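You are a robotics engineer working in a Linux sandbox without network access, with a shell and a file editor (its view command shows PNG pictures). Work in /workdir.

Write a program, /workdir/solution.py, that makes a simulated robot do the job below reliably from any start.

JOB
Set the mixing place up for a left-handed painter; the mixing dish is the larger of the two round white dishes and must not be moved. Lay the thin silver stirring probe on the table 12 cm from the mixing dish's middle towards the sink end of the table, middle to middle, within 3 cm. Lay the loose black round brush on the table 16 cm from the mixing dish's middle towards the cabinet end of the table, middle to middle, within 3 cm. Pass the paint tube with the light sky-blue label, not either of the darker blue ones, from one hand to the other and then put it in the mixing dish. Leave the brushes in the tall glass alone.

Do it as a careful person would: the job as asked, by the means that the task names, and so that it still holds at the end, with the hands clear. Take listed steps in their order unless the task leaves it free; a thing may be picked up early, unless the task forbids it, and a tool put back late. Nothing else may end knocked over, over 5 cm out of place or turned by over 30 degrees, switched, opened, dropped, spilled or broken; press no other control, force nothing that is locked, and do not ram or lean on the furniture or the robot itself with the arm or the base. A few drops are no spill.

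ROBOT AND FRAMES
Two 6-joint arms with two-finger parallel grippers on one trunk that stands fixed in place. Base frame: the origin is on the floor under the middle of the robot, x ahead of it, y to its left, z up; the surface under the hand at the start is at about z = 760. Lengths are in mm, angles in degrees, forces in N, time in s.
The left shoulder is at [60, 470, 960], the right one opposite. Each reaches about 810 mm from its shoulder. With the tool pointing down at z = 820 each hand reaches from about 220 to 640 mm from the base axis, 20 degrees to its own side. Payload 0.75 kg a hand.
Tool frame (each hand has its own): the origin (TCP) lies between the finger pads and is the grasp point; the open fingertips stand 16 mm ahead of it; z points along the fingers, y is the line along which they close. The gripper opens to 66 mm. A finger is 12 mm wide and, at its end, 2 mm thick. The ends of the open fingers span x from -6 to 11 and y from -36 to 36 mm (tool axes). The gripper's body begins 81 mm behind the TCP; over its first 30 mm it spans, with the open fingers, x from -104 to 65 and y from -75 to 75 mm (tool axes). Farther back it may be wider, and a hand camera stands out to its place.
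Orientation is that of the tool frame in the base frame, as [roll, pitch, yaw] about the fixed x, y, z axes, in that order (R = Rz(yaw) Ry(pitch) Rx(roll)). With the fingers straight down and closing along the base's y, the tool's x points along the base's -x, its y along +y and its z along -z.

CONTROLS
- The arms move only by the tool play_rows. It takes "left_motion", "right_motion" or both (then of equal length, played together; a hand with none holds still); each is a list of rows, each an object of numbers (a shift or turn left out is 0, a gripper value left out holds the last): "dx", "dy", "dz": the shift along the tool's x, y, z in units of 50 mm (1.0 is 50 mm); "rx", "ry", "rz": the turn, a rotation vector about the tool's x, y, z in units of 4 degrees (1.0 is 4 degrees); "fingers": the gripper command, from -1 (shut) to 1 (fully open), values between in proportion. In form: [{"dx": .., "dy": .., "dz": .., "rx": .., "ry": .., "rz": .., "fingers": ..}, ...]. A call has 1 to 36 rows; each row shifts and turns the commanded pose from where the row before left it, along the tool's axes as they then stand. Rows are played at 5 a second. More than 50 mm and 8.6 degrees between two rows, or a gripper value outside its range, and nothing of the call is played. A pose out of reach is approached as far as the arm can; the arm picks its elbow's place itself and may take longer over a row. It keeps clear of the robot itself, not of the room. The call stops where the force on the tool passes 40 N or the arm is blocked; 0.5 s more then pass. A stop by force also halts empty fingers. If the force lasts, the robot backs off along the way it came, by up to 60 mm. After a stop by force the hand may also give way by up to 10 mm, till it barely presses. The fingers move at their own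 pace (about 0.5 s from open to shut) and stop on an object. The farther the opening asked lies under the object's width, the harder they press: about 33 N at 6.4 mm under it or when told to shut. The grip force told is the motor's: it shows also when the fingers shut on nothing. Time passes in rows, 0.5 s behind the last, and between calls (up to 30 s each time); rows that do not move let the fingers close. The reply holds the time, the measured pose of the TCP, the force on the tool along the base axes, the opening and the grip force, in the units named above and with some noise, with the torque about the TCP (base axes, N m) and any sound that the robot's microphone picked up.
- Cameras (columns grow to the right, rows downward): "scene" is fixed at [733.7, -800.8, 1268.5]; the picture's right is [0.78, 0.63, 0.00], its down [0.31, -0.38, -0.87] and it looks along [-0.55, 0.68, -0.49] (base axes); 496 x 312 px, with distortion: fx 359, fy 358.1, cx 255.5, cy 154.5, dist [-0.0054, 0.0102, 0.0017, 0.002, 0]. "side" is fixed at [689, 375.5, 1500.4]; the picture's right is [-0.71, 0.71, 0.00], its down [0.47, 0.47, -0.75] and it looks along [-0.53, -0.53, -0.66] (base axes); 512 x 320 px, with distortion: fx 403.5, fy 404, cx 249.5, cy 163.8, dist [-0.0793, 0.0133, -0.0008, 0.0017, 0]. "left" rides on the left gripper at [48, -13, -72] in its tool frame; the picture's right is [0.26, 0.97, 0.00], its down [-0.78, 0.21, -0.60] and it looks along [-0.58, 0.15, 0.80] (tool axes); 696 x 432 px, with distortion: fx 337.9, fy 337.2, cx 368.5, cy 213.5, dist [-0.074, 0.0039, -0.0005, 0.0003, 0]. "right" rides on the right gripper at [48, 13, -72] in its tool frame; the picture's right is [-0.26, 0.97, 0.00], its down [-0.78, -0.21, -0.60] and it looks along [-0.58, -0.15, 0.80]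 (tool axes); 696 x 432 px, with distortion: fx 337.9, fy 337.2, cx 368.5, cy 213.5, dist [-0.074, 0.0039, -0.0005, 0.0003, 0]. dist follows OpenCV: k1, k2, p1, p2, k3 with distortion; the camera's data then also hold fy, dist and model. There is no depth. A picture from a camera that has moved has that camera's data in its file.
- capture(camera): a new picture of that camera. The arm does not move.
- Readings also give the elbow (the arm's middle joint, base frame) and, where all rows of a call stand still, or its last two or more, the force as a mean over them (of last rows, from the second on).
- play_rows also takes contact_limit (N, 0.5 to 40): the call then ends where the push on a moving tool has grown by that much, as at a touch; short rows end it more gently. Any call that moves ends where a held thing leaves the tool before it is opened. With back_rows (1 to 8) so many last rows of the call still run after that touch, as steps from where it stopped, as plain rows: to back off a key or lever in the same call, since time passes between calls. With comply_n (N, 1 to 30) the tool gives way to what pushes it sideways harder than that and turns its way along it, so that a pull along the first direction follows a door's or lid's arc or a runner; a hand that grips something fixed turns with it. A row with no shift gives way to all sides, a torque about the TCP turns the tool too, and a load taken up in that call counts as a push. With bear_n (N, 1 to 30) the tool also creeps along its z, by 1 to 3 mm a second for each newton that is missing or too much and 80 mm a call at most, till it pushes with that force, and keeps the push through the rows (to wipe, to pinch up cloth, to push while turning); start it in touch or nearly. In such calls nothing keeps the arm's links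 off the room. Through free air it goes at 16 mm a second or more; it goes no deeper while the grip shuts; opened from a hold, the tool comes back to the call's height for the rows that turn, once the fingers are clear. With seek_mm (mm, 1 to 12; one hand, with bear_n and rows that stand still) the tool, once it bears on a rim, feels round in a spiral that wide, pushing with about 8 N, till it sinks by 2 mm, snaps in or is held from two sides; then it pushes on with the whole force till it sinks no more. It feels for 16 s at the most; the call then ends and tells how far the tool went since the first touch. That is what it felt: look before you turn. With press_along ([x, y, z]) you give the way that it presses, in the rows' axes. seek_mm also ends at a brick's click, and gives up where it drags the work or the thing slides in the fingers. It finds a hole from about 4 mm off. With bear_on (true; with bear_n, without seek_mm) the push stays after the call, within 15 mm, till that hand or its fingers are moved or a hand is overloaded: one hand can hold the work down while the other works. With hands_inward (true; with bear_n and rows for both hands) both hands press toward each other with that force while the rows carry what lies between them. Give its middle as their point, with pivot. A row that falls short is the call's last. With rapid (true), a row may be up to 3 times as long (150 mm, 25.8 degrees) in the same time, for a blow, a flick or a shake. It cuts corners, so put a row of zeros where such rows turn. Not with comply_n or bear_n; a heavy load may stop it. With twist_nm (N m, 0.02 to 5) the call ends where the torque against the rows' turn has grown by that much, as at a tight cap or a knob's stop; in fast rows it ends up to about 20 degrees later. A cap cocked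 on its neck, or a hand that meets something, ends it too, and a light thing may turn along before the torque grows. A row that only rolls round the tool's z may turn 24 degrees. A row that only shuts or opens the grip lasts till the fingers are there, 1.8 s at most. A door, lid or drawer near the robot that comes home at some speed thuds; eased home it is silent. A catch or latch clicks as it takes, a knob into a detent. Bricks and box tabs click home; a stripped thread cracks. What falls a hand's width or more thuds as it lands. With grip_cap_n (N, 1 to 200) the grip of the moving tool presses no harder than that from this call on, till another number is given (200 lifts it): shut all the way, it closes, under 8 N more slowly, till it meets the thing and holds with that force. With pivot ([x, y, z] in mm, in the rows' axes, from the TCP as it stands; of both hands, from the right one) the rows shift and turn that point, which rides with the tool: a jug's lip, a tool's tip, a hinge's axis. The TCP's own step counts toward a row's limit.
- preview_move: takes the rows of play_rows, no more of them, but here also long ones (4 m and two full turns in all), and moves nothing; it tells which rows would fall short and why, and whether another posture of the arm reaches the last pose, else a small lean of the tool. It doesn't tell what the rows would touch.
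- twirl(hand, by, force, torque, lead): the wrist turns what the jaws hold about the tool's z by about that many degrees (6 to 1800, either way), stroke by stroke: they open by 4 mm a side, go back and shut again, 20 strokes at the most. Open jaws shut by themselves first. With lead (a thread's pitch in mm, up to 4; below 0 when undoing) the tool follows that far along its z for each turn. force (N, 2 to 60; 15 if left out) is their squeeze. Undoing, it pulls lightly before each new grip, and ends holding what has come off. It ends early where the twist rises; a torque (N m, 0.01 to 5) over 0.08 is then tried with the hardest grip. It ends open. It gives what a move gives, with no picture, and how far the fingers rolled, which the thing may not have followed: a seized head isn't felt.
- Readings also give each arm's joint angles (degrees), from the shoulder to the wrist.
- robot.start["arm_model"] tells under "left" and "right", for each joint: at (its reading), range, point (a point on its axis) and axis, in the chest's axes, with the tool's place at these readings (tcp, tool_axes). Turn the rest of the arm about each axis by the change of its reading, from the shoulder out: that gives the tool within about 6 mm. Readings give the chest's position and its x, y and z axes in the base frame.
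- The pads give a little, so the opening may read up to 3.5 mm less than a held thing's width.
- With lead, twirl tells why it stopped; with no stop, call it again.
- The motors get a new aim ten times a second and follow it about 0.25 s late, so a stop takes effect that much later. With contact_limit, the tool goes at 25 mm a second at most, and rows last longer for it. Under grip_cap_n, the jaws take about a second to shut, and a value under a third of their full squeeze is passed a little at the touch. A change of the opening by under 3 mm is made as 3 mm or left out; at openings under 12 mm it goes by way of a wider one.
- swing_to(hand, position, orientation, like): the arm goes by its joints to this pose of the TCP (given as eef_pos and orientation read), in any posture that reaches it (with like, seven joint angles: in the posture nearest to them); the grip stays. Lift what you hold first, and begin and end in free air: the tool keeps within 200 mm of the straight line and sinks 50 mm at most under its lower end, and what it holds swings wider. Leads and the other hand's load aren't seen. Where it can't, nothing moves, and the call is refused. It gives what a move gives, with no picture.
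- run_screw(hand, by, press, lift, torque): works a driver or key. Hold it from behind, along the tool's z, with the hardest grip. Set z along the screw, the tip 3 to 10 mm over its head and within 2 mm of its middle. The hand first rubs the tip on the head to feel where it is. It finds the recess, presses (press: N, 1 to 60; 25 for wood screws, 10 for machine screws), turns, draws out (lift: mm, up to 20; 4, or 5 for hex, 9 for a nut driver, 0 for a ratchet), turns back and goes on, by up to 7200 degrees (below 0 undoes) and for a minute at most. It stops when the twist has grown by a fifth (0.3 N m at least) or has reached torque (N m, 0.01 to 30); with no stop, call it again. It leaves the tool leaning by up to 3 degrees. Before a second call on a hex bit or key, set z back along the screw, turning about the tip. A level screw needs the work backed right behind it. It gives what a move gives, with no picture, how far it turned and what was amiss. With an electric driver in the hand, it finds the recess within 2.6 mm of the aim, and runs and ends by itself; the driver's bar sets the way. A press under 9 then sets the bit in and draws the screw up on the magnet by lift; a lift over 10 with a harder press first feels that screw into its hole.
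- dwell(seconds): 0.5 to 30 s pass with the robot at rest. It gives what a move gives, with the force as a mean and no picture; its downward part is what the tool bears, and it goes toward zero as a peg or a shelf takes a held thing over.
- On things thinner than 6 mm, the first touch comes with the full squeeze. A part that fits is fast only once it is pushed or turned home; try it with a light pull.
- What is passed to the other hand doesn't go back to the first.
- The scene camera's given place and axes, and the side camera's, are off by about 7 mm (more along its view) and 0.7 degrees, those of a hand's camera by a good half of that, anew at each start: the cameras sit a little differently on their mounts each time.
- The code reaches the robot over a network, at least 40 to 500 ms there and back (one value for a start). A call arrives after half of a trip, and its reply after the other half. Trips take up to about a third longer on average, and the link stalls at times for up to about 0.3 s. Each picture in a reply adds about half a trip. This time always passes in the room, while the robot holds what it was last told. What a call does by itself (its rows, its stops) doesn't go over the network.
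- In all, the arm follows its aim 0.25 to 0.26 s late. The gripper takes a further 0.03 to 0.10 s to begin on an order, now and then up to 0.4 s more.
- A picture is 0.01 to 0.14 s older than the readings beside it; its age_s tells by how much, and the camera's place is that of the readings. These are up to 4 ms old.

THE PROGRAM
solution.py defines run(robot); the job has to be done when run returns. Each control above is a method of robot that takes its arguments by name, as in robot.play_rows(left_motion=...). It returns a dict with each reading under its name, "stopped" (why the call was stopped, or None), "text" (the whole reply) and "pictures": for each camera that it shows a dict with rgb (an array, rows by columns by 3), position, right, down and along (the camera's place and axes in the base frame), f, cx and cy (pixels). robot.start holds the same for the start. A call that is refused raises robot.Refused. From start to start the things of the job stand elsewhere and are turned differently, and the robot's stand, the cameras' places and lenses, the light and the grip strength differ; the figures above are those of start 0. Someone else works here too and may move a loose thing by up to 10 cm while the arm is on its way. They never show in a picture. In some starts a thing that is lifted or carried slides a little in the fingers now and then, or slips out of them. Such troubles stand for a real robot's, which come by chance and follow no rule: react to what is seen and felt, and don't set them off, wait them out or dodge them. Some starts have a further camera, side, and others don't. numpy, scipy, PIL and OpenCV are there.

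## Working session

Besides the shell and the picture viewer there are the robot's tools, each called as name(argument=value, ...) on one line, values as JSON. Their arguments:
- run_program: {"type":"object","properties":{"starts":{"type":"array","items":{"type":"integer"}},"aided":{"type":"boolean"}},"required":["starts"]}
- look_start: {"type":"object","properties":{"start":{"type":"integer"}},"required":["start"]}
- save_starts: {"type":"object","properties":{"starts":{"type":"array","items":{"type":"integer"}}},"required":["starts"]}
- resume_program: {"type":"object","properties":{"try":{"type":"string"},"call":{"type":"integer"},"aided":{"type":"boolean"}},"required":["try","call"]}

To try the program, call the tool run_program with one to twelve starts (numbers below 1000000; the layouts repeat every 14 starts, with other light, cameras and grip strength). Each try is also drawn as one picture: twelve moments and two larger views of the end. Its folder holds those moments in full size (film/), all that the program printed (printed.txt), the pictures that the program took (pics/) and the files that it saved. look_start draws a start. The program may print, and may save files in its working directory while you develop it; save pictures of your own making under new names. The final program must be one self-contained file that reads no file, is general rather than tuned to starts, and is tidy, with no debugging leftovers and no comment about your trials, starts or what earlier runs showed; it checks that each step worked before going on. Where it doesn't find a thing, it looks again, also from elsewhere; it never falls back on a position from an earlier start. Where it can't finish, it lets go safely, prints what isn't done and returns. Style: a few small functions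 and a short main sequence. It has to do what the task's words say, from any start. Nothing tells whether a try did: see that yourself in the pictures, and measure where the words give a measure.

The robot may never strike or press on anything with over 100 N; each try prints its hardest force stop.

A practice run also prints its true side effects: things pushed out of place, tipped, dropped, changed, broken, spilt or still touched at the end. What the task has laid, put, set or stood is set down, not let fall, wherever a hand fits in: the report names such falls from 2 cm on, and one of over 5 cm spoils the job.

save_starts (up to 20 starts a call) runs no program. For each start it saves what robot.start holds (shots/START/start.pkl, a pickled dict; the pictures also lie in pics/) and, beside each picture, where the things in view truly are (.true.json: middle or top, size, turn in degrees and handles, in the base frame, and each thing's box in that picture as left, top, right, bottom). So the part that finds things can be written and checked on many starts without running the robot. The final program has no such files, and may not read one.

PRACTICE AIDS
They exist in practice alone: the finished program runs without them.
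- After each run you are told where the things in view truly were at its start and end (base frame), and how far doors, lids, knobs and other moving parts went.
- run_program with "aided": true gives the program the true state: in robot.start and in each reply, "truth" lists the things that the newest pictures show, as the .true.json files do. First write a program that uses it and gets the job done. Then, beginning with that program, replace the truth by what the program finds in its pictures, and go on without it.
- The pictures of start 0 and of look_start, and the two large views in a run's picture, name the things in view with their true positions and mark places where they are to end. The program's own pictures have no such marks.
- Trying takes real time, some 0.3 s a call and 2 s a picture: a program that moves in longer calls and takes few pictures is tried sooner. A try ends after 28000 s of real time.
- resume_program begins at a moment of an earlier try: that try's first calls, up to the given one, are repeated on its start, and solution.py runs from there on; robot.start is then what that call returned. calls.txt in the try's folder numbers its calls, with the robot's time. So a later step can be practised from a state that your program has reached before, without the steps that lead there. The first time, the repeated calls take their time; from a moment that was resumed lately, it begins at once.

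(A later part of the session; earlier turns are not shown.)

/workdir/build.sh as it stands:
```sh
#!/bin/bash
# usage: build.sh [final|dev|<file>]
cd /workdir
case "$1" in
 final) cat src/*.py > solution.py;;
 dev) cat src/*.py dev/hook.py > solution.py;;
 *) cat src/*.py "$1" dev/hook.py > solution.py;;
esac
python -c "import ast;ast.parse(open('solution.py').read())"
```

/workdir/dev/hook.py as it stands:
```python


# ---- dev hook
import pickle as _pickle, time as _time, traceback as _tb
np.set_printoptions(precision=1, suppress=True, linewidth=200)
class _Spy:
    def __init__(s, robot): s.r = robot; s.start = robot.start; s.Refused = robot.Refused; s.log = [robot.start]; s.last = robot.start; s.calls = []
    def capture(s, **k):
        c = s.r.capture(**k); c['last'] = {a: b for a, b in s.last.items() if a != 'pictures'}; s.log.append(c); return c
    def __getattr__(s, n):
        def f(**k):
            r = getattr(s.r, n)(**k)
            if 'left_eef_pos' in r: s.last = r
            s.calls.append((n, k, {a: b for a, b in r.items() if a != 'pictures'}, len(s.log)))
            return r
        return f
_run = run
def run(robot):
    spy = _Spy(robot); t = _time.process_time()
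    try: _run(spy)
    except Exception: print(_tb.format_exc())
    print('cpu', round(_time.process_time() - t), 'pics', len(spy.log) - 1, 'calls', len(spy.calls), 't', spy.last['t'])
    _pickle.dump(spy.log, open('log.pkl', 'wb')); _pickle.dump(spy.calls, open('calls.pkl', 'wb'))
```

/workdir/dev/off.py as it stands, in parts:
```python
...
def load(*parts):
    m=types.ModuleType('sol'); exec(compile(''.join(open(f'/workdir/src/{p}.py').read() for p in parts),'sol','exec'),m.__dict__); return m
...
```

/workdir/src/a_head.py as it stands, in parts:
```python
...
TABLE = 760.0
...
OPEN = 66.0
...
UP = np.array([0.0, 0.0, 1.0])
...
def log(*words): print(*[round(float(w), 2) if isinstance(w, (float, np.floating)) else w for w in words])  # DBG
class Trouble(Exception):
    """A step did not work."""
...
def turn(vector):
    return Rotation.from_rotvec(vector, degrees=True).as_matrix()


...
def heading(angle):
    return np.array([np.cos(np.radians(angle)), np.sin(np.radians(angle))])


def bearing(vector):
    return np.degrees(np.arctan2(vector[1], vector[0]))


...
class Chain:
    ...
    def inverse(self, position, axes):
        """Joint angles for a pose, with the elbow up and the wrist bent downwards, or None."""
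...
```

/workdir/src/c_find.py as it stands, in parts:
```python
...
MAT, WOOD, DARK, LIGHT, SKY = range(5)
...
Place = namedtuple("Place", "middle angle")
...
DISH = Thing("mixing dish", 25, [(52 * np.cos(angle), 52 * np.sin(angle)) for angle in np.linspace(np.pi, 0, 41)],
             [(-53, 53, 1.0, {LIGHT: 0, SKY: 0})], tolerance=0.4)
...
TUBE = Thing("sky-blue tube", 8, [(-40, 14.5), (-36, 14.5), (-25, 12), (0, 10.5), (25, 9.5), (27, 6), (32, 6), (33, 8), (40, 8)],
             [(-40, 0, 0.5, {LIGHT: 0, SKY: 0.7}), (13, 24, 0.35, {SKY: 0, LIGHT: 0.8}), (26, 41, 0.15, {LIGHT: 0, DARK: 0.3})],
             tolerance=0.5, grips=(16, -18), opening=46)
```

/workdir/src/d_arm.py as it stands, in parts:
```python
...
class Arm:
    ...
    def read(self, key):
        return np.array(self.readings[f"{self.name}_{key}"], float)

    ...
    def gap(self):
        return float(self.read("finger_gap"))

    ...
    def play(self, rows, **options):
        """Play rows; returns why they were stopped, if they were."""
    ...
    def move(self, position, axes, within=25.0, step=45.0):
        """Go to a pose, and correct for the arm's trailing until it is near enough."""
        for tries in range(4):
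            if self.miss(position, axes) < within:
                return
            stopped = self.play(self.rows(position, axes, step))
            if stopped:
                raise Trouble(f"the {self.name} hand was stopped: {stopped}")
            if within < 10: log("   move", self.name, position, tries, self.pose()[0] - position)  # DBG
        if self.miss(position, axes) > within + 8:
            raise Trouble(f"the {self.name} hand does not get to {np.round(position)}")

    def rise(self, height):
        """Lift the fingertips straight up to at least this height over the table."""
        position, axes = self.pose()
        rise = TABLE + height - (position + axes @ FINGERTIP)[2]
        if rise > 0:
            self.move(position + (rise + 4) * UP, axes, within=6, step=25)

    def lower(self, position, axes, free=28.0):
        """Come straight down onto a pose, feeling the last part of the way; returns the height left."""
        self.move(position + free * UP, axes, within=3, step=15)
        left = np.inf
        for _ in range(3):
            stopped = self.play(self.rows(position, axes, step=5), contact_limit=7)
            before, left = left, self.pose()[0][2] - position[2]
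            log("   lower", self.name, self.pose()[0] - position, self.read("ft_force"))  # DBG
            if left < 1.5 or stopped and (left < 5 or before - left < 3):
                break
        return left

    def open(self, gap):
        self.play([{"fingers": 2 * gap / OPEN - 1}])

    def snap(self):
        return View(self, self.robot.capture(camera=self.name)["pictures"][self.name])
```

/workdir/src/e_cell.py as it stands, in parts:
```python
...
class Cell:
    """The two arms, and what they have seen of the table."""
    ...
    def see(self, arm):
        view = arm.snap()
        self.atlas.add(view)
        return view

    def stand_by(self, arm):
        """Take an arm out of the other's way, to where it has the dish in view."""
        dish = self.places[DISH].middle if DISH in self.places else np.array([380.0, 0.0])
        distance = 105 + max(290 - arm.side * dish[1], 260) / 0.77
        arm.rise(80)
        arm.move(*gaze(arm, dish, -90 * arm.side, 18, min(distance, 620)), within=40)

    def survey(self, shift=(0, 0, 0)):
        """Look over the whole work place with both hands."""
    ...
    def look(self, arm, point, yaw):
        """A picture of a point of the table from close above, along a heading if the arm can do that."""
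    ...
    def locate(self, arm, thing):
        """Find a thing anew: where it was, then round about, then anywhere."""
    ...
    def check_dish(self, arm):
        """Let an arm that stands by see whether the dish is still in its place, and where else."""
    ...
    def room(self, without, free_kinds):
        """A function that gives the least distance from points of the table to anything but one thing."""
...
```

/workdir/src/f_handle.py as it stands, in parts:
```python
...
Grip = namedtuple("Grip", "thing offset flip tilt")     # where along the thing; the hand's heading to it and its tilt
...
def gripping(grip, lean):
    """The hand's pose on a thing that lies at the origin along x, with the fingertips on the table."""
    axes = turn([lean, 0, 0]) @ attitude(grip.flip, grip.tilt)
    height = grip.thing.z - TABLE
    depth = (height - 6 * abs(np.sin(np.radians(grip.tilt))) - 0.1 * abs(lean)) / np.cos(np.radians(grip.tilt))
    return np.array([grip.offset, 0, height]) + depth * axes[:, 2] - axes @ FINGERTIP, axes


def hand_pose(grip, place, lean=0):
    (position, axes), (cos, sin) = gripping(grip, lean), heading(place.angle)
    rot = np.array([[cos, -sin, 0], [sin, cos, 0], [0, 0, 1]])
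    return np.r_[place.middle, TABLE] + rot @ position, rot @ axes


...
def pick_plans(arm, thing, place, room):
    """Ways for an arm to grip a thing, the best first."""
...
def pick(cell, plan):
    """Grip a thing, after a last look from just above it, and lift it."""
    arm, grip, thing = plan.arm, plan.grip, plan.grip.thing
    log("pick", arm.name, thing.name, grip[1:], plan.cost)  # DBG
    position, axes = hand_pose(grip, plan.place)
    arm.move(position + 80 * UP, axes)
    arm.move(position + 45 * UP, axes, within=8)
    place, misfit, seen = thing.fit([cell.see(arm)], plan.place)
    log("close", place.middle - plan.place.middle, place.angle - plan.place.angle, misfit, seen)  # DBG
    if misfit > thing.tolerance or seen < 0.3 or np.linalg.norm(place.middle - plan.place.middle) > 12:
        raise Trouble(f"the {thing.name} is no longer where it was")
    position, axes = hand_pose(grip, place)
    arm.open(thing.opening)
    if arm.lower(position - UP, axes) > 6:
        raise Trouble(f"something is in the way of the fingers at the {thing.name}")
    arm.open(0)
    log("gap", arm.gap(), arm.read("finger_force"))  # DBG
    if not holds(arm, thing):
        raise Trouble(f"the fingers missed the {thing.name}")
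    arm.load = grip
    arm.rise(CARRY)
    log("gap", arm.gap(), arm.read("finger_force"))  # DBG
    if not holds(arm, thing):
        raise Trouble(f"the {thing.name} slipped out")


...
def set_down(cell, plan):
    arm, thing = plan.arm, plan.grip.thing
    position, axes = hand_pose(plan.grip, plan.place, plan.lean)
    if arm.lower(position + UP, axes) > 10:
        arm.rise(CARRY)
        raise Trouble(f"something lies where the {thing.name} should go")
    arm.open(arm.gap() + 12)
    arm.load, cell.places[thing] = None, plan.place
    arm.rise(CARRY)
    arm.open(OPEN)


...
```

View /workdir/runs/007_start27/film.png

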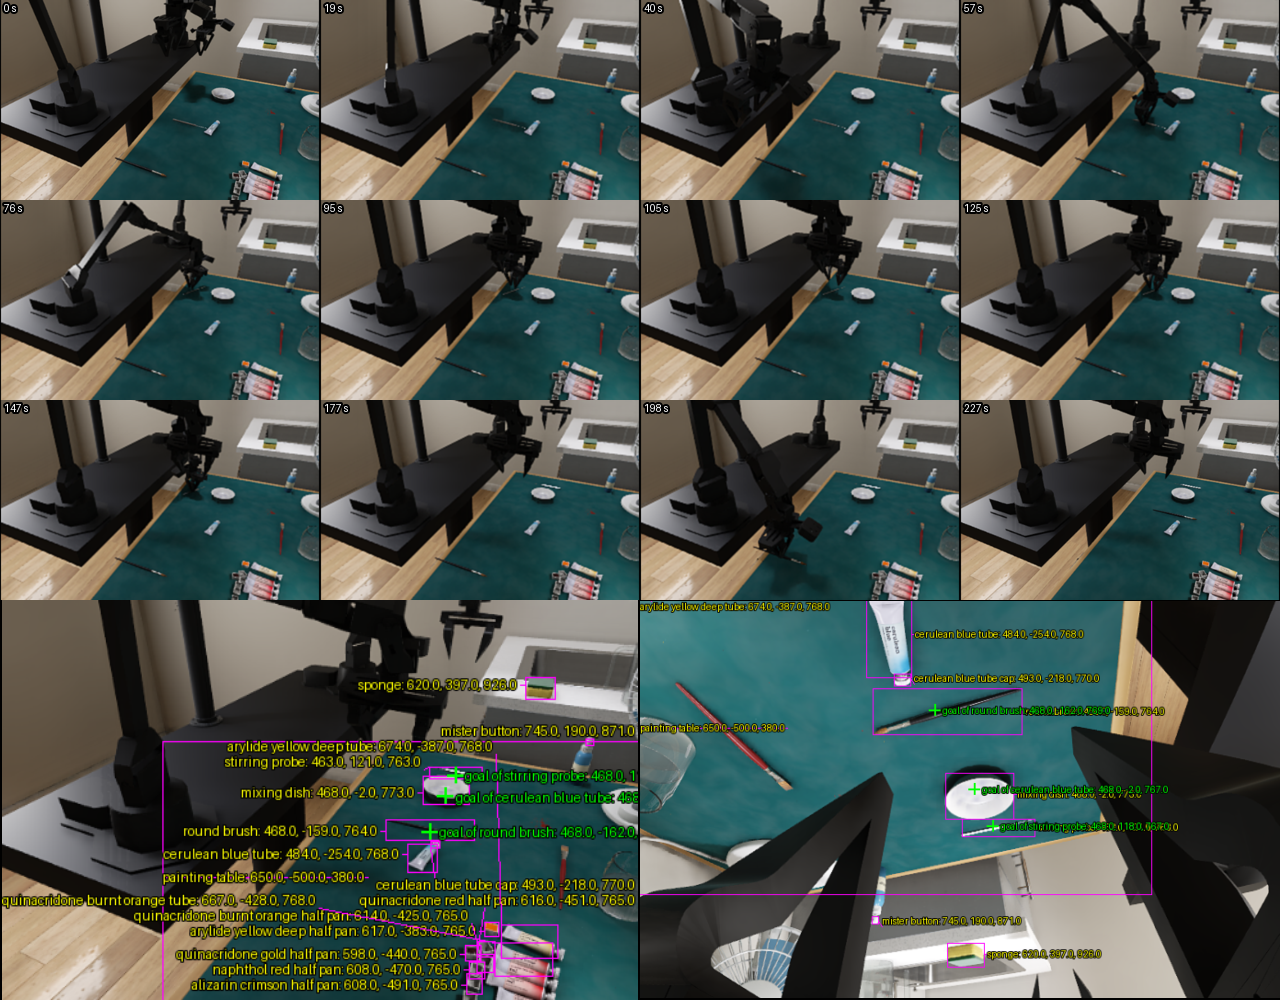

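```bash
cd /workdir; cat > dev/calls.py <<'E'
import pickle,sys,numpy as np
np.set_printoptions(precision=1,suppress=True,linewidth=200)
C=pickle.load(open(sys.argv[1]+'/calls.pkl','rb'))
lo,hi=(int(a) for a in sys.argv[2:4]) if len(sys.argv)>2 else (0,999)
for i,(n,k,r,p) in enumerate(C):
    if not lo<=i<hi: continue
    h='left' if 'left_motion' in k else 'right'
    if n!='play_rows': print(i,n,r['text'][:150]); continue
    rows=k[h+'_motion']; d=np.sum([[x.get(a,0)*50 for a in('dx','dy','dz')] for x in rows],0)
    print(i,f"t{r['t']:.0f} p{p}",h[0],len(rows),d,rows[0].get('fingers','') and round(rows[0]['fingers'],2),'G' if 'contact_limit' in k else '',np.array(r[h+'_eef_pos']),'F',np.array(r[h+'_ft_force']),'q',np.array(r[h+'_joint angles'])[[1,3,5]],r[h+'_finger_gap'],'STOP' if r['stopped'] else '')
E
python dev/calls.py runs/007_start27 12 80 | grep -E "^(1[4-9]|2[5-8]|3[6-9]|4[0-2]|4[8-9]|5[0-3]|6[0-9]|7[0-3]) "
```

```text
14 t49 p11 r 1 [ 4.4 -1.3  8.4]   [ 391.9 -265.8  819.9] F [3.1 1.6 6.3] q [ 22.3 108.3  51.4] 66.0 
15 t52 p12 r 1 [0 0 0] -0.09  [ 390.9 -266.4  818.8] F [-2.6 -0.9  4.7] q [ 22.5 108.4  51.4] 30.0 
16 t53 p12 r 2 [ 9.   0.5 16.8]   [ 382.9 -266.8  805.3] F [2.5 1.7 6. ] q [ 23.3 110.3  48.9] 30.0 
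17 t55 p12 r 1 [1.6 1.  3. ]   [ 379.8 -266.   801.3] F [4.1 1.2 6.6] q [ 23.6 110.9  48.3] 30.0 
18 t57 p12 r 6 [-2.7  0.6 26.8]  G [ 380.3 -265.5  776.9] F [ 0.4  0.  -0.4] q [ 27.1 111.1  44.7] 29.6 STOP
19 t59 p12 r 1 [0 0 0] -1.0  [ 380.3 -265.6  777. ] F [-3.9 -3.1 -0.5] q [ 27.1 111.   44.7] 5.2 
25 t71 p13 r 1 [ 2.3 -2.3  5.5]   [327.5 -16.6 804.4] F [1.4 4.9 4.8] q [46.8 66.3 69.4] 5.2 
26 t73 p13 r 6 [-1.7 -1.7 28. ]  G [328.1 -18.3 778.5] F [-4.5 -5.9 -0.2] q [49.1 67.3 66.2] 5.2 STOP
27 t75 p13 r 1 [0 0 0] -0.48  [328.  -18.1 778.6] F [-5.  -6.8 -0.3] q [49.1 67.3 66.3] 17.2 
28 t76 p13 r 2 [  1.8   0.5 -42.7]   [324.1 -25.  804.7] F [-1.1 -3.5 -8.9] q [46.5 67.  71.2] 17.2 
36 t93 p15 l 1 [0 0 0] -0.09  [325.1  -8.3 820.8] F [-5.5 11.6  1.7] q [48.  60.6 71.5] 30.0 
37 t95 p15 l 2 [-0.8 -0.8 19.8]   [323.9 -11.  804.5] F [ 3.5 -4.2  4.5] q [49.4 61.3 68.8] 30.0 
38 t96 p15 l 1 [ 2.1 -1.2  3.4]   [323.   -9.  799.8] F [ 3.8 -7.6  4.1] q [49.5 62.1 68.2] 30.0 
39 t98 p15 l 6 [ 1.1  0.7 26.7]  G [323.3  -8.4 782.6] F [-5.4  8.9 -2. ] q [51.1 62.4 66.5] 30.0 STOP
40 t100 p15 l 2 [0.3 0.7 9.5]  G [323.4  -8.8 783.8] F [-11.3  18.4  -0.8] q [51.1 62.2 66.7] 30.0 STOP
41 t101 p15 l 1 [0 0 0] 0.27  [324.   -9.6 784. ] F [-1.5  2.3  1.1] q [51.1 62.2 66.5] 42.0 
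42 t102 p15 l 2 [ -0.6  -0.1 -36. ]   [321.2  -5.1 800. ] F [-2.4  4.2 -8.3] q [49.7 61.5 70.1] 42.0 
48 t113 p16 l 1 [ 0.9 -8.3 24.5]   [324.5  -6.9 856.6] F [ 2.8 -6.8  5. ] q [44.7 59.7 75.2] 66.0 
49 t114 p16 l 1 [-0.5 -0.5 37.7]   [323.4  -5.5 819.2] F [ 4.5 -6.7  5.4] q [47.2 62.5 70.1] 66.0 
50 t117 p17 l 1 [0 0 0] -0.09  [322.4  -5.  816.4] F [-2.9  5.2  3.8] q [47.4 62.6 70. ] 30.0 
51 t118 p17 l 2 [-2.4  3.  15.7]   [321.8  -7.4 797.9] F [-10.   18.9   3.5] q [49.7 62.  68.8] 30.0 
52 t120 p17 l 1 [-0.2  2.2 -2.8]   [322.9  -9.5 798.4] F [-7.9 14.5  2.5] q [49.9 61.6 68.6] 30.0 
53 t122 p17 l 6 [ 1.4  0.3 25.6]  G [323.9 -11.2 786.6] F [ 2.6 -6.3 -3.6] q [51.1 61.5 67.1] 30.0 STOP
60 t132 p17 l 3 [ 61.9 -22.8 -71.6]   [333.7  45.7 935.1] F [-2.4  5.2 -8.7] q [40.3 54.8 95.7] 66.0 
61 t136 p18 l 3 [-67.3  18.8  68.1]   [325.4  -9.6 881.8] F [ 2.  -6.3  5.2] q [42.1 59.7 75.6] 66.0 
62 t138 p18 l 1 [ 1.4 -3.8 28. ]   [323.1  -7.7 850.8] F [-1.9  1.7  3.7] q [45.3 59.8 74.8] 66.0 
63 t139 p18 l 1 [ 0.7  0.3 32.1]   [323.6  -8.1 821.7] F [ 2.2 -6.8  5.5] q [47.3 61.7 70.5] 66.0 
64 t142 p19 l 1 [0 0 0] -0.09  [323.3  -7.4 819.4] F [-3.1  5.6  2.7] q [47.5 61.9 70.4] 30.0 
65 t143 p19 l 2 [-0.3  1.  18.8]   [324.3  -8.9 802.8] F [ 0.6 -2.1  3.8] q [49.1 62.1 68.3] 30.0 
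66 t146 p19 l 7 [ 0.8 -0.7 30.1]  G [323.5  -9.8 775.1] F [-2.9  3.7 -0.1] q [51.7 62.8 65. ] 30.0 STOP
67 t147 p19 l 1 [0 0 0] -1.0  [323.5  -9.8 775.2] F [-2.8  4.5  0. ] q [51.7 62.8 65. ] 5.6 
68 t149 p19 l 2 [ -0.6   0.3 -44.4]   [321.   -5.8 802. ] F [-2.8  4.4 -8.5] q [49.6 61.3 70.4] 5.6 
69 t150 p19 l 1 [ -2.3   3.8 -17.7]   [323.   -9.6 817.7] F [-0.7 -0.2 -7.5] q [48.  61.2 70.6] 5.6 
70 t154 p19 l 15 [ 36.9 164.9  -2.8]   [480.3 115.  836.9] F [-18.2  14.7  -1.5] q [45.7 61.9 70.1] 5.6 
71 t155 p19 l 1 [-1.1  5.2 18.2]   [484.2 118.5 821.4] F [-20.4  16.4   0.7] q [48.4 59.8 71.3] 5.6 
72 t159 p20 l 2 [ 2.7  0.9 18.9]   [484.4 118.3 808.3] F [ 6.2 -5.4  6. ] q [49.3 60.6 69.3] 5.6 
73 t160 p20 l 1 [2.9 0.9 5.8]   [481.9 118.  802.4] F [ 2.6 -2.5  4.1] q [49.8 60.8 69. ] 5.6 
```

```bash
cd /workdir; python - <<'E'
s=open('src/d_arm.py').read()
a=s.index('    def lower('); b=s.index('    def open(')
s=s[:a]+'''    def approach(self, position, axes, way=UP, free=28.0):
        """Come onto a pose from one way, slowly and guarded at the end; returns the distance left."""
        self.move(position + free * way, axes, within=4, step=15)
        left = np.inf
        for _ in range(3):
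            self.play(self.rows(position, axes, step=5), contact_limit=20)
            before, left = left, (self.pose()[0] - position) @ way
            log("   approach", self.name, self.pose()[0] - position, self.read("ft_force"))  # DBG
            if left < 2.5 or before - left < 1.5:
                break
        return left

'''+s[b:]
s=s.replace('''            if within < 10: log("   move", self.name, position, tries, self.pose()[0] - position)  # DBG
''','').replace("for tries in range(4)","for _ in range(4)")
open('src/d_arm.py','w').write(s)
s=open('src/f_handle.py').read()
s=s.replace("arm.lower(position - UP, axes) > 6","arm.approach(position - 3 * UP, axes) > 8").replace("arm.lower(position + UP, axes) > 10","arm.approach(position + 1.5 * UP, axes) > 10")
s=s.replace('''    if misfit > thing.tolerance or seen < 0.3 or np.linalg.norm(place.middle - plan.place.middle) > 12:
        raise Trouble(f"the {thing.name} is no longer where it was")
    position, axes = hand_pose(grip, place)
''','''    drift, ahead = place.middle - plan.place.middle, heading(place.angle)
    if misfit > thing.tolerance + 0.1 or seen < 0.3 or np.linalg.norm(drift) > 15:
        raise Trouble(f"the {thing.name} is no longer where it was")
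    position, axes = hand_pose(grip, Place(place.middle - (drift @ ahead) * ahead, place.angle))
''')
open('src/f_handle.py','w').write(s)
E
cat > dev/main2.py <<'E'
def held_frame(arm):
    position, axes = arm.pose()
    local, local_axes = gripping(arm.load, 0)
    frame = axes @ local_axes.T
    return position - frame @ (local - (arm.load.thing.z - TABLE) * UP), frame

def on_frame(grip, middle, frame):
    local, local_axes = gripping(grip, 0)
    return middle + frame @ (local - (grip.thing.z - TABLE) * UP), frame @ local_axes

def run(robot):
    cell = Cell(robot)
    cell.survey()
    R, L = cell.right, cell.left
    place = cell.locate(R, TUBE)
    plans = pick_plans(R, TUBE, place, cell.room(TUBE, [MAT, WOOD]))
    log([(p.grip[1:], round(p.cost, 1)) for p in plans[:6]])
    plan = plans[0]
    pick(cell, plan)
    R.snap()
    R.rise(130)
    grip = plan.grip
    free = -np.sign(grip.offset)
    take = Grip(TUBE, TUBE.grips[0] if free > 0 else TUBE.grips[1], 180 if free > 0 else 0, 30)
    up, top = turn([-12, 0, 0]) @ UP, turn([-12, 0, 0]) @ np.array([0, -1.0, 0])
    frame = np.column_stack([free * up, np.cross(top, free * up), top])
    middle = np.array([350.0, 0, 930])
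    pose = on_frame(grip, middle, frame)
    log('right', pose[0], R.chain.inverse(*pose), 'left', L.chain.inverse(*on_frame(take, middle, frame @ turn([180, 0, 0]))))
    R.move(*pose, within=4)
    R.snap()
    middle, frame = held_frame(R)
    position, axes = on_frame(take, middle, frame @ turn([180, 0, 0]))
    position = position + 3 * axes[:, 2]
    L.move(position - 130 * axes[:, 2], axes)
    cell.see(L)
    L.move(position - 60 * axes[:, 2], axes, within=4)
    cell.see(L)
    log(robot.preview_move(left_motion=L.rows(position, axes, 10))['text'][:300])
    L.approach(position, axes, -axes[:, 2])
    cell.see(L); R.snap(); robot.capture(camera='scene')
    L.open(0); log('gaps', L.gap(), R.gap(), L.read('ft_force'), R.read('ft_force'))
    L.snap()
    R.open(OPEN); log('gaps', L.gap(), R.gap())
    R.load, L.load = None, take
    p, a = R.pose(); R.move(p - 80 * a[:, 2], a, within=15, step=20)
    R.snap()
    cell.stand_by(R)
    dish = cell.places[DISH].middle
    outward = bearing(dish - L.chain.shoulder[:2])
    goal = Place(dish, outward - take.flip)
    position, axes = hand_pose(take, goal)
    L.move(position + 120 * UP, axes); cell.see(L)
    cell.check_dish(R)
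    position, axes = hand_pose(take, Place(cell.places[DISH].middle, goal.angle))
    L.move(position + 60 * UP, axes, within=5); cell.see(L)
    L.approach(position + 17 * UP, axes); cell.see(L); cell.see(R)
    L.open(L.gap() + 12)
    L.load = None
    L.rise(80); L.open(OPEN); cell.see(L)
    cell.look(L, dish, outward)
    cell.stand_by(L)
E
./build.sh dev/main2.py
```

```text
(no output)
```

run_program(starts=[28])

```text
start 28: the program ran to its end; ended at 44 s after 30 calls; force stops 1, the hardest at 40 N; side effects: none; picture: runs/008_start28/film.png
truly, at the start (base frame, mm): stirring probe middle [365.0, -151.0, 764.0], turned 0.0 degrees; painting table middle [600.0, -500.0, 380.0], turned -90.0 degrees; round brush middle [334.0, -480.0, 764.0], turned 0.0 degrees; cerulean blue tube middle [479.0, -298.0, 768.0], turned -102.0 degrees; mixing dish middle [326.0, -37.0, 773.0], turned -90.0 degrees; cerulean blue tube cap middle [515.0, -306.0, 770.0], turned -102.0 degrees; quinacridone gold half pan middle [548.0, -440.0, 765.0], turned 12.0 degrees; arylide yellow deep half pan middle [567.0, -383.0, 765.0], turned 4.0 degrees; quinacridone burnt orange half pan middle [564.0, -425.0, 765.0], turned -55.0 degrees; naphthol red half pan middle [558.0, -470.0, 765.0], turned -92.0 degrees; quinacridone red half pan middle [566.0, -450.0, 765.0], turned -98.0 degrees; alizarin crimson half pan middle [558.0, -491.0, 765.0], turned -91.0 degrees; ultramarine blue half pan middle [557.0, -518.0, 765.0], turned -84.0 degrees; french ultramarine half pan middle [553.0, -542.0, 765.0], turned -84.0 degrees; quinacridone gold tube middle [534.0, -594.0, 766.0], turned 3.0 degrees; sap green half pan middle [555.0, -562.0,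 765.0], turned -92.0 degrees
truly, at the end (base frame, mm): stirring probe middle [365.0, -151.0, 764.0], turned 0.0 degrees; painting table middle [600.0, -500.0, 380.0], turned -90.0 degrees; round brush middle [334.0, -480.0, 764.0], turned 0.0 degrees; cerulean blue tube middle [479.0, -298.0, 768.0], turned -102.0 degrees; mixing dish middle [326.0, -37.0, 773.0], turned -90.0 degrees; cerulean blue tube cap middle [515.0, -306.0, 770.0], turned -102.0 degrees; arylide yellow deep half pan middle [567.0, -383.0, 765.0], turned 4.0 degrees; quinacridone burnt orange half pan middle [564.0, -425.0, 765.0], turned -55.0 degrees; quinacridone gold half pan middle [548.0, -440.0, 765.0], turned 12.0 degrees; arylide yellow deep tube middle [624.0, -386.0, 768.0], turned -105.0 degrees; quinacridone red half pan middle [566.0, -450.0, 765.0], turned -98.0 degrees; quinacridone burnt orange tube middle [617.0, -428.0, 768.0], turned -97.0 degrees; naphthol red half pan middle [558.0, -470.0, 765.0], turned -92.0 degrees; quinacridone red tube middle [614.0, -450.0, 768.0], turned -97.0 degrees; arylide yellow deep tube cap middle [660.0, -396.0, 771.0], turned -105.0 degrees; alizarin crimson half pan middle [558.0, -491.0, 765.0], turned -91.0 degrees
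truly, parts that move: mister button slides from 0 (shut) to 6 (open) mm: -0 at the start, -0 to -0 on the way, -0 at the end
mount left [-5.9 -3.3  4.3]
mount right [-0.5 -0.8 -1.7]
survey mixing dish (array([319.5, -40.6]), 180) [0.1, 0.1]
survey stirring probe (array([ 358. , -155.4]), -1) [0.16, 0.27, 0.32, 0.17, 0.43, 0.46]
survey round brush (array([ 322. , -483.5]), -1) [0.18, 0.53, 1.0, 0.9, 1.08, 0.86]
survey sky-blue tube (array([ 474.3, -304.3]), -12) [0.22, 0.69, 0.9, 1.05, 0.9, 1.05]
locate sky-blue tube [ 473.1 -304.2] -12.89 0.12 1.0
[((16, 0, 0), 0.0), ((-18, 0, 0), 0.5), ((16, 0, -12), 4.0), ((16, 0, 12), 4.0), ((-18, 0, -12), 4.5), ((-18, 0, 12), 4.5)]
pick right sky-blue tube (16, 0, 0) 0.0
close [ 2.3 -0.4] -0.3 0.15 0.69
   approach right [1.  1.2 5.2] [-3.1 -1.  15. ]
   approach right [1.4 1.5 4.9] [ 3.9  3.1 23.1]
stopped right stopped in row 1 (right hand): the force on the tool passed its limit at 40 N (the readings are from after the stop); the commanded pose is now the measured one [ 493.2 -312.8  778.8]
gap 35.7 0.1
Traceback (most recent call last):
  File "solution.py", line 1022, in run
    try: _run(spy)
         ~~~~^^^^^
  File "solution.py", line 959, in run
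    pick(cell, plan)
    ~~~~^^^^^^^^^^^^
  File "solution.py", line 857, in pick
    raise Trouble(f"the fingers missed the {thing.name}")
<run_path>.Trouble: the fingers missed the sky-blue tube

cpu 15 pics 11 calls 19 t 43.8
```

```bash
cd /workdir; python - <<'E'
s=open('src/d_arm.py').read()
a=s.index('    def approach('); b=s.index('    def open(')
s=s[:a]+'''    def approach(self, position, axes, near, way=UP, free=28.0):
        """Come onto a pose from one way, slowly and guarded at the end; tells whether it got that near."""
        self.move(position + free * way, axes, within=4, step=15)
        left = np.inf
        for _ in range(3):
            self.play(self.rows(position, axes, step=5), contact_limit=18)
            before, left = left, (self.pose()[0] - position) @ way
            log("   approach", self.name, self.pose()[0] - position, self.read("ft_force"))  # DBG
            if left < near or before - left < 1.5:
                break
        if not self.readings["stopped"]:
            ease = way @ self.pose()[1] * np.clip(left + 2, 0, 7) / 50
            self.play([dict(zip(("dx", "dy", "dz"), map(float, ease)))])
            log("   eased", self.pose()[0] - position, self.read("ft_force"))  # DBG
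        return left < near

'''+s[b:]
open('src/d_arm.py','w').write(s)
s=open('src/f_handle.py').read()
s=s.replace("if arm.approach(position - 3 * UP, axes) > 8:","if not arm.approach(position + (2 if thing is TUBE else -1.5) * UP, axes, near=5.5):").replace("if arm.approach(position + 1.5 * UP, axes) > 10:","if not arm.approach(position + 2 * UP, axes, near=8):")
open('src/f_handle.py','w').write(s)
s=open('dev/main2.py').read()
s=s.replace("L.approach(position, axes, -axes[:, 2])","L.approach(position, axes, 3, -axes[:, 2])").replace("L.approach(position + 17 * UP, axes)","L.approach(position + 17 * UP, axes, 8)")
open('dev/main2.py','w').write(s)
E
./build.sh dev/main2.py
```

```text
(no output)
```

run_program(starts=[28])

```text
start 28: the program ran to its end; ended at 101 s after 74 calls; force stops 0; side effects: none; picture: runs/009_start28/film.png
truly, at the start (base frame, mm): stirring probe middle [365.0, -151.0, 764.0], turned 0.0 degrees; painting table middle [600.0, -500.0, 380.0], turned -90.0 degrees; round brush middle [334.0, -480.0, 764.0], turned 0.0 degrees; cerulean blue tube middle [479.0, -298.0, 768.0], turned -102.0 degrees; mixing dish middle [326.0, -37.0, 773.0], turned -90.0 degrees; cerulean blue tube cap middle [515.0, -306.0, 770.0], turned -102.0 degrees; quinacridone gold half pan middle [548.0, -440.0, 765.0], turned 12.0 degrees; arylide yellow deep half pan middle [567.0, -383.0, 765.0], turned 4.0 degrees; quinacridone burnt orange half pan middle [564.0, -425.0, 765.0], turned -55.0 degrees; naphthol red half pan middle [558.0, -470.0, 765.0], turned -92.0 degrees; quinacridone red half pan middle [566.0, -450.0, 765.0], turned -98.0 degrees; alizarin crimson half pan middle [558.0, -491.0, 765.0], turned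 -91.0 degrees; ultramarine blue half pan middle [557.0, -518.0, 765.0], turned -84.0 degrees; french ultramarine half pan middle [553.0, -542.0, 765.0], turned -84.0 degrees; quinacridone gold tube middle [534.0, -594.0, 766.0], turned 3.0 degrees; sap green half pan middle [555.0, -562.0, 765.0], turned -92.0 degrees
truly, at the end (base frame, mm): stirring probe middle [365.0, -151.0, 764.0], turned 0.0 degrees; painting table middle [600.0, -500.0, 380.0], turned -90.0 degrees; round brush middle [334.0, -480.0, 764.0], turned 0.0 degrees; cerulean blue tube middle [324.0, -35.0, 777.0], turned 29.0 degrees; mixing dish middle [326.0, -37.0, 773.0], turned -90.0 degrees; cerulean blue tube cap middle [342.0, -68.0, 776.0], turned 29.0 degrees; sponge middle [570.0, 397.0, 926.0]; arylide yellow deep half pan middle [567.0, -383.0, 765.0], turned 4.0 degrees; quinacridone gold half pan middle [548.0, -440.0, 765.0], turned 12.0 degrees; quinacridone burnt orange half pan middle [564.0, -425.0, 765.0], turned -55.0 degrees; quinacridone red half pan middle [566.0, -450.0, 765.0], turned -98.0 degrees; naphthol red half pan middle [558.0, -470.0, 765.0], turned -92.0 degrees; alizarin crimson half pan middle [558.0, -491.0, 765.0], turned -91.0 degrees; ultramarine blue half pan middle [557.0, -518.0, 765.0], turned -84.0 degrees; arylide yellow deep tube middle [624.0, -386.0, 768.0], turned -105.0 degrees; quinacridone burnt orange tube middle [617.0, -428.0, 768.0], turned -97.0 degrees
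truly, parts that move: mister button slides from 0 (shut) to 6 (open) mm: -0 at the start, -0 to -0 on the way, -0 at the end
mount left [-6.  -3.3  4.4]
mount right [-0.5 -0.8 -1.6]
survey mixing dish (array([319.4, -40.5]), 180) [0.1, 0.1, 0.88, 0.88]
survey stirring probe (array([ 358.1, -155.4]), -1) [0.15, 0.28, 0.33, 0.16, 0.44, 0.44]
survey round brush (array([ 322. , -483.9]), -1) [0.17, 0.52, 0.9, 1.08, 0.83]
survey sky-blue tube (array([ 474.6, -304.5]), -12) [0.22, 0.67, 1.04, 0.89, 1.05]
locate sky-blue tube [ 473.3 -304.3] -12.79 0.12 1.0
[((16, 0, 0), 0.0), ((-18, 0, 0), 0.5), ((16, 0, -12), 4.0), ((16, 0, 12), 4.0), ((-18, 0, -12), 4.5), ((-18, 0, 12), 4.5)]
pick right sky-blue tube (16, 0, 0) 0.0
close [ 2.5 -0.6] -0.57 0.15 0.72
   approach right [-0.6  0.   0.4] [0.9 0.4 8.8]
   eased [-0.6 -0.1  0.4] [-2.2  0.8  6.2]
gap 18.4 33.1
gap 18.4 32.6
right [350.  -11.9 912.6] [ 42.2  30.5 110.8 117.8  55.1  34.4] left [ 42.5  23.1 109.6 106.6  47.1  47.7]
every row is in reach
   approach left [ 1.  -2.5  0. ] [-8.8 10.1  3.8]
   eased [ 1.1 -2.7  0.1] [-8.2  9.7  3.6]
gaps 23.1 18.4 [-8.   6.3  3.5] [ 0.  -2.4  3.1]
gaps 22.4 66.0
dish right [318.8 -42.3] 0.07 1.0
   approach left [-1.9  0.4 -1.6] [ 0.2 -3.4  5.6]
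   eased [-2.1  1.1 -2.9] [-0.8  0.5  5.5]
cpu 20 pics 27 calls 47 t 100.5
```

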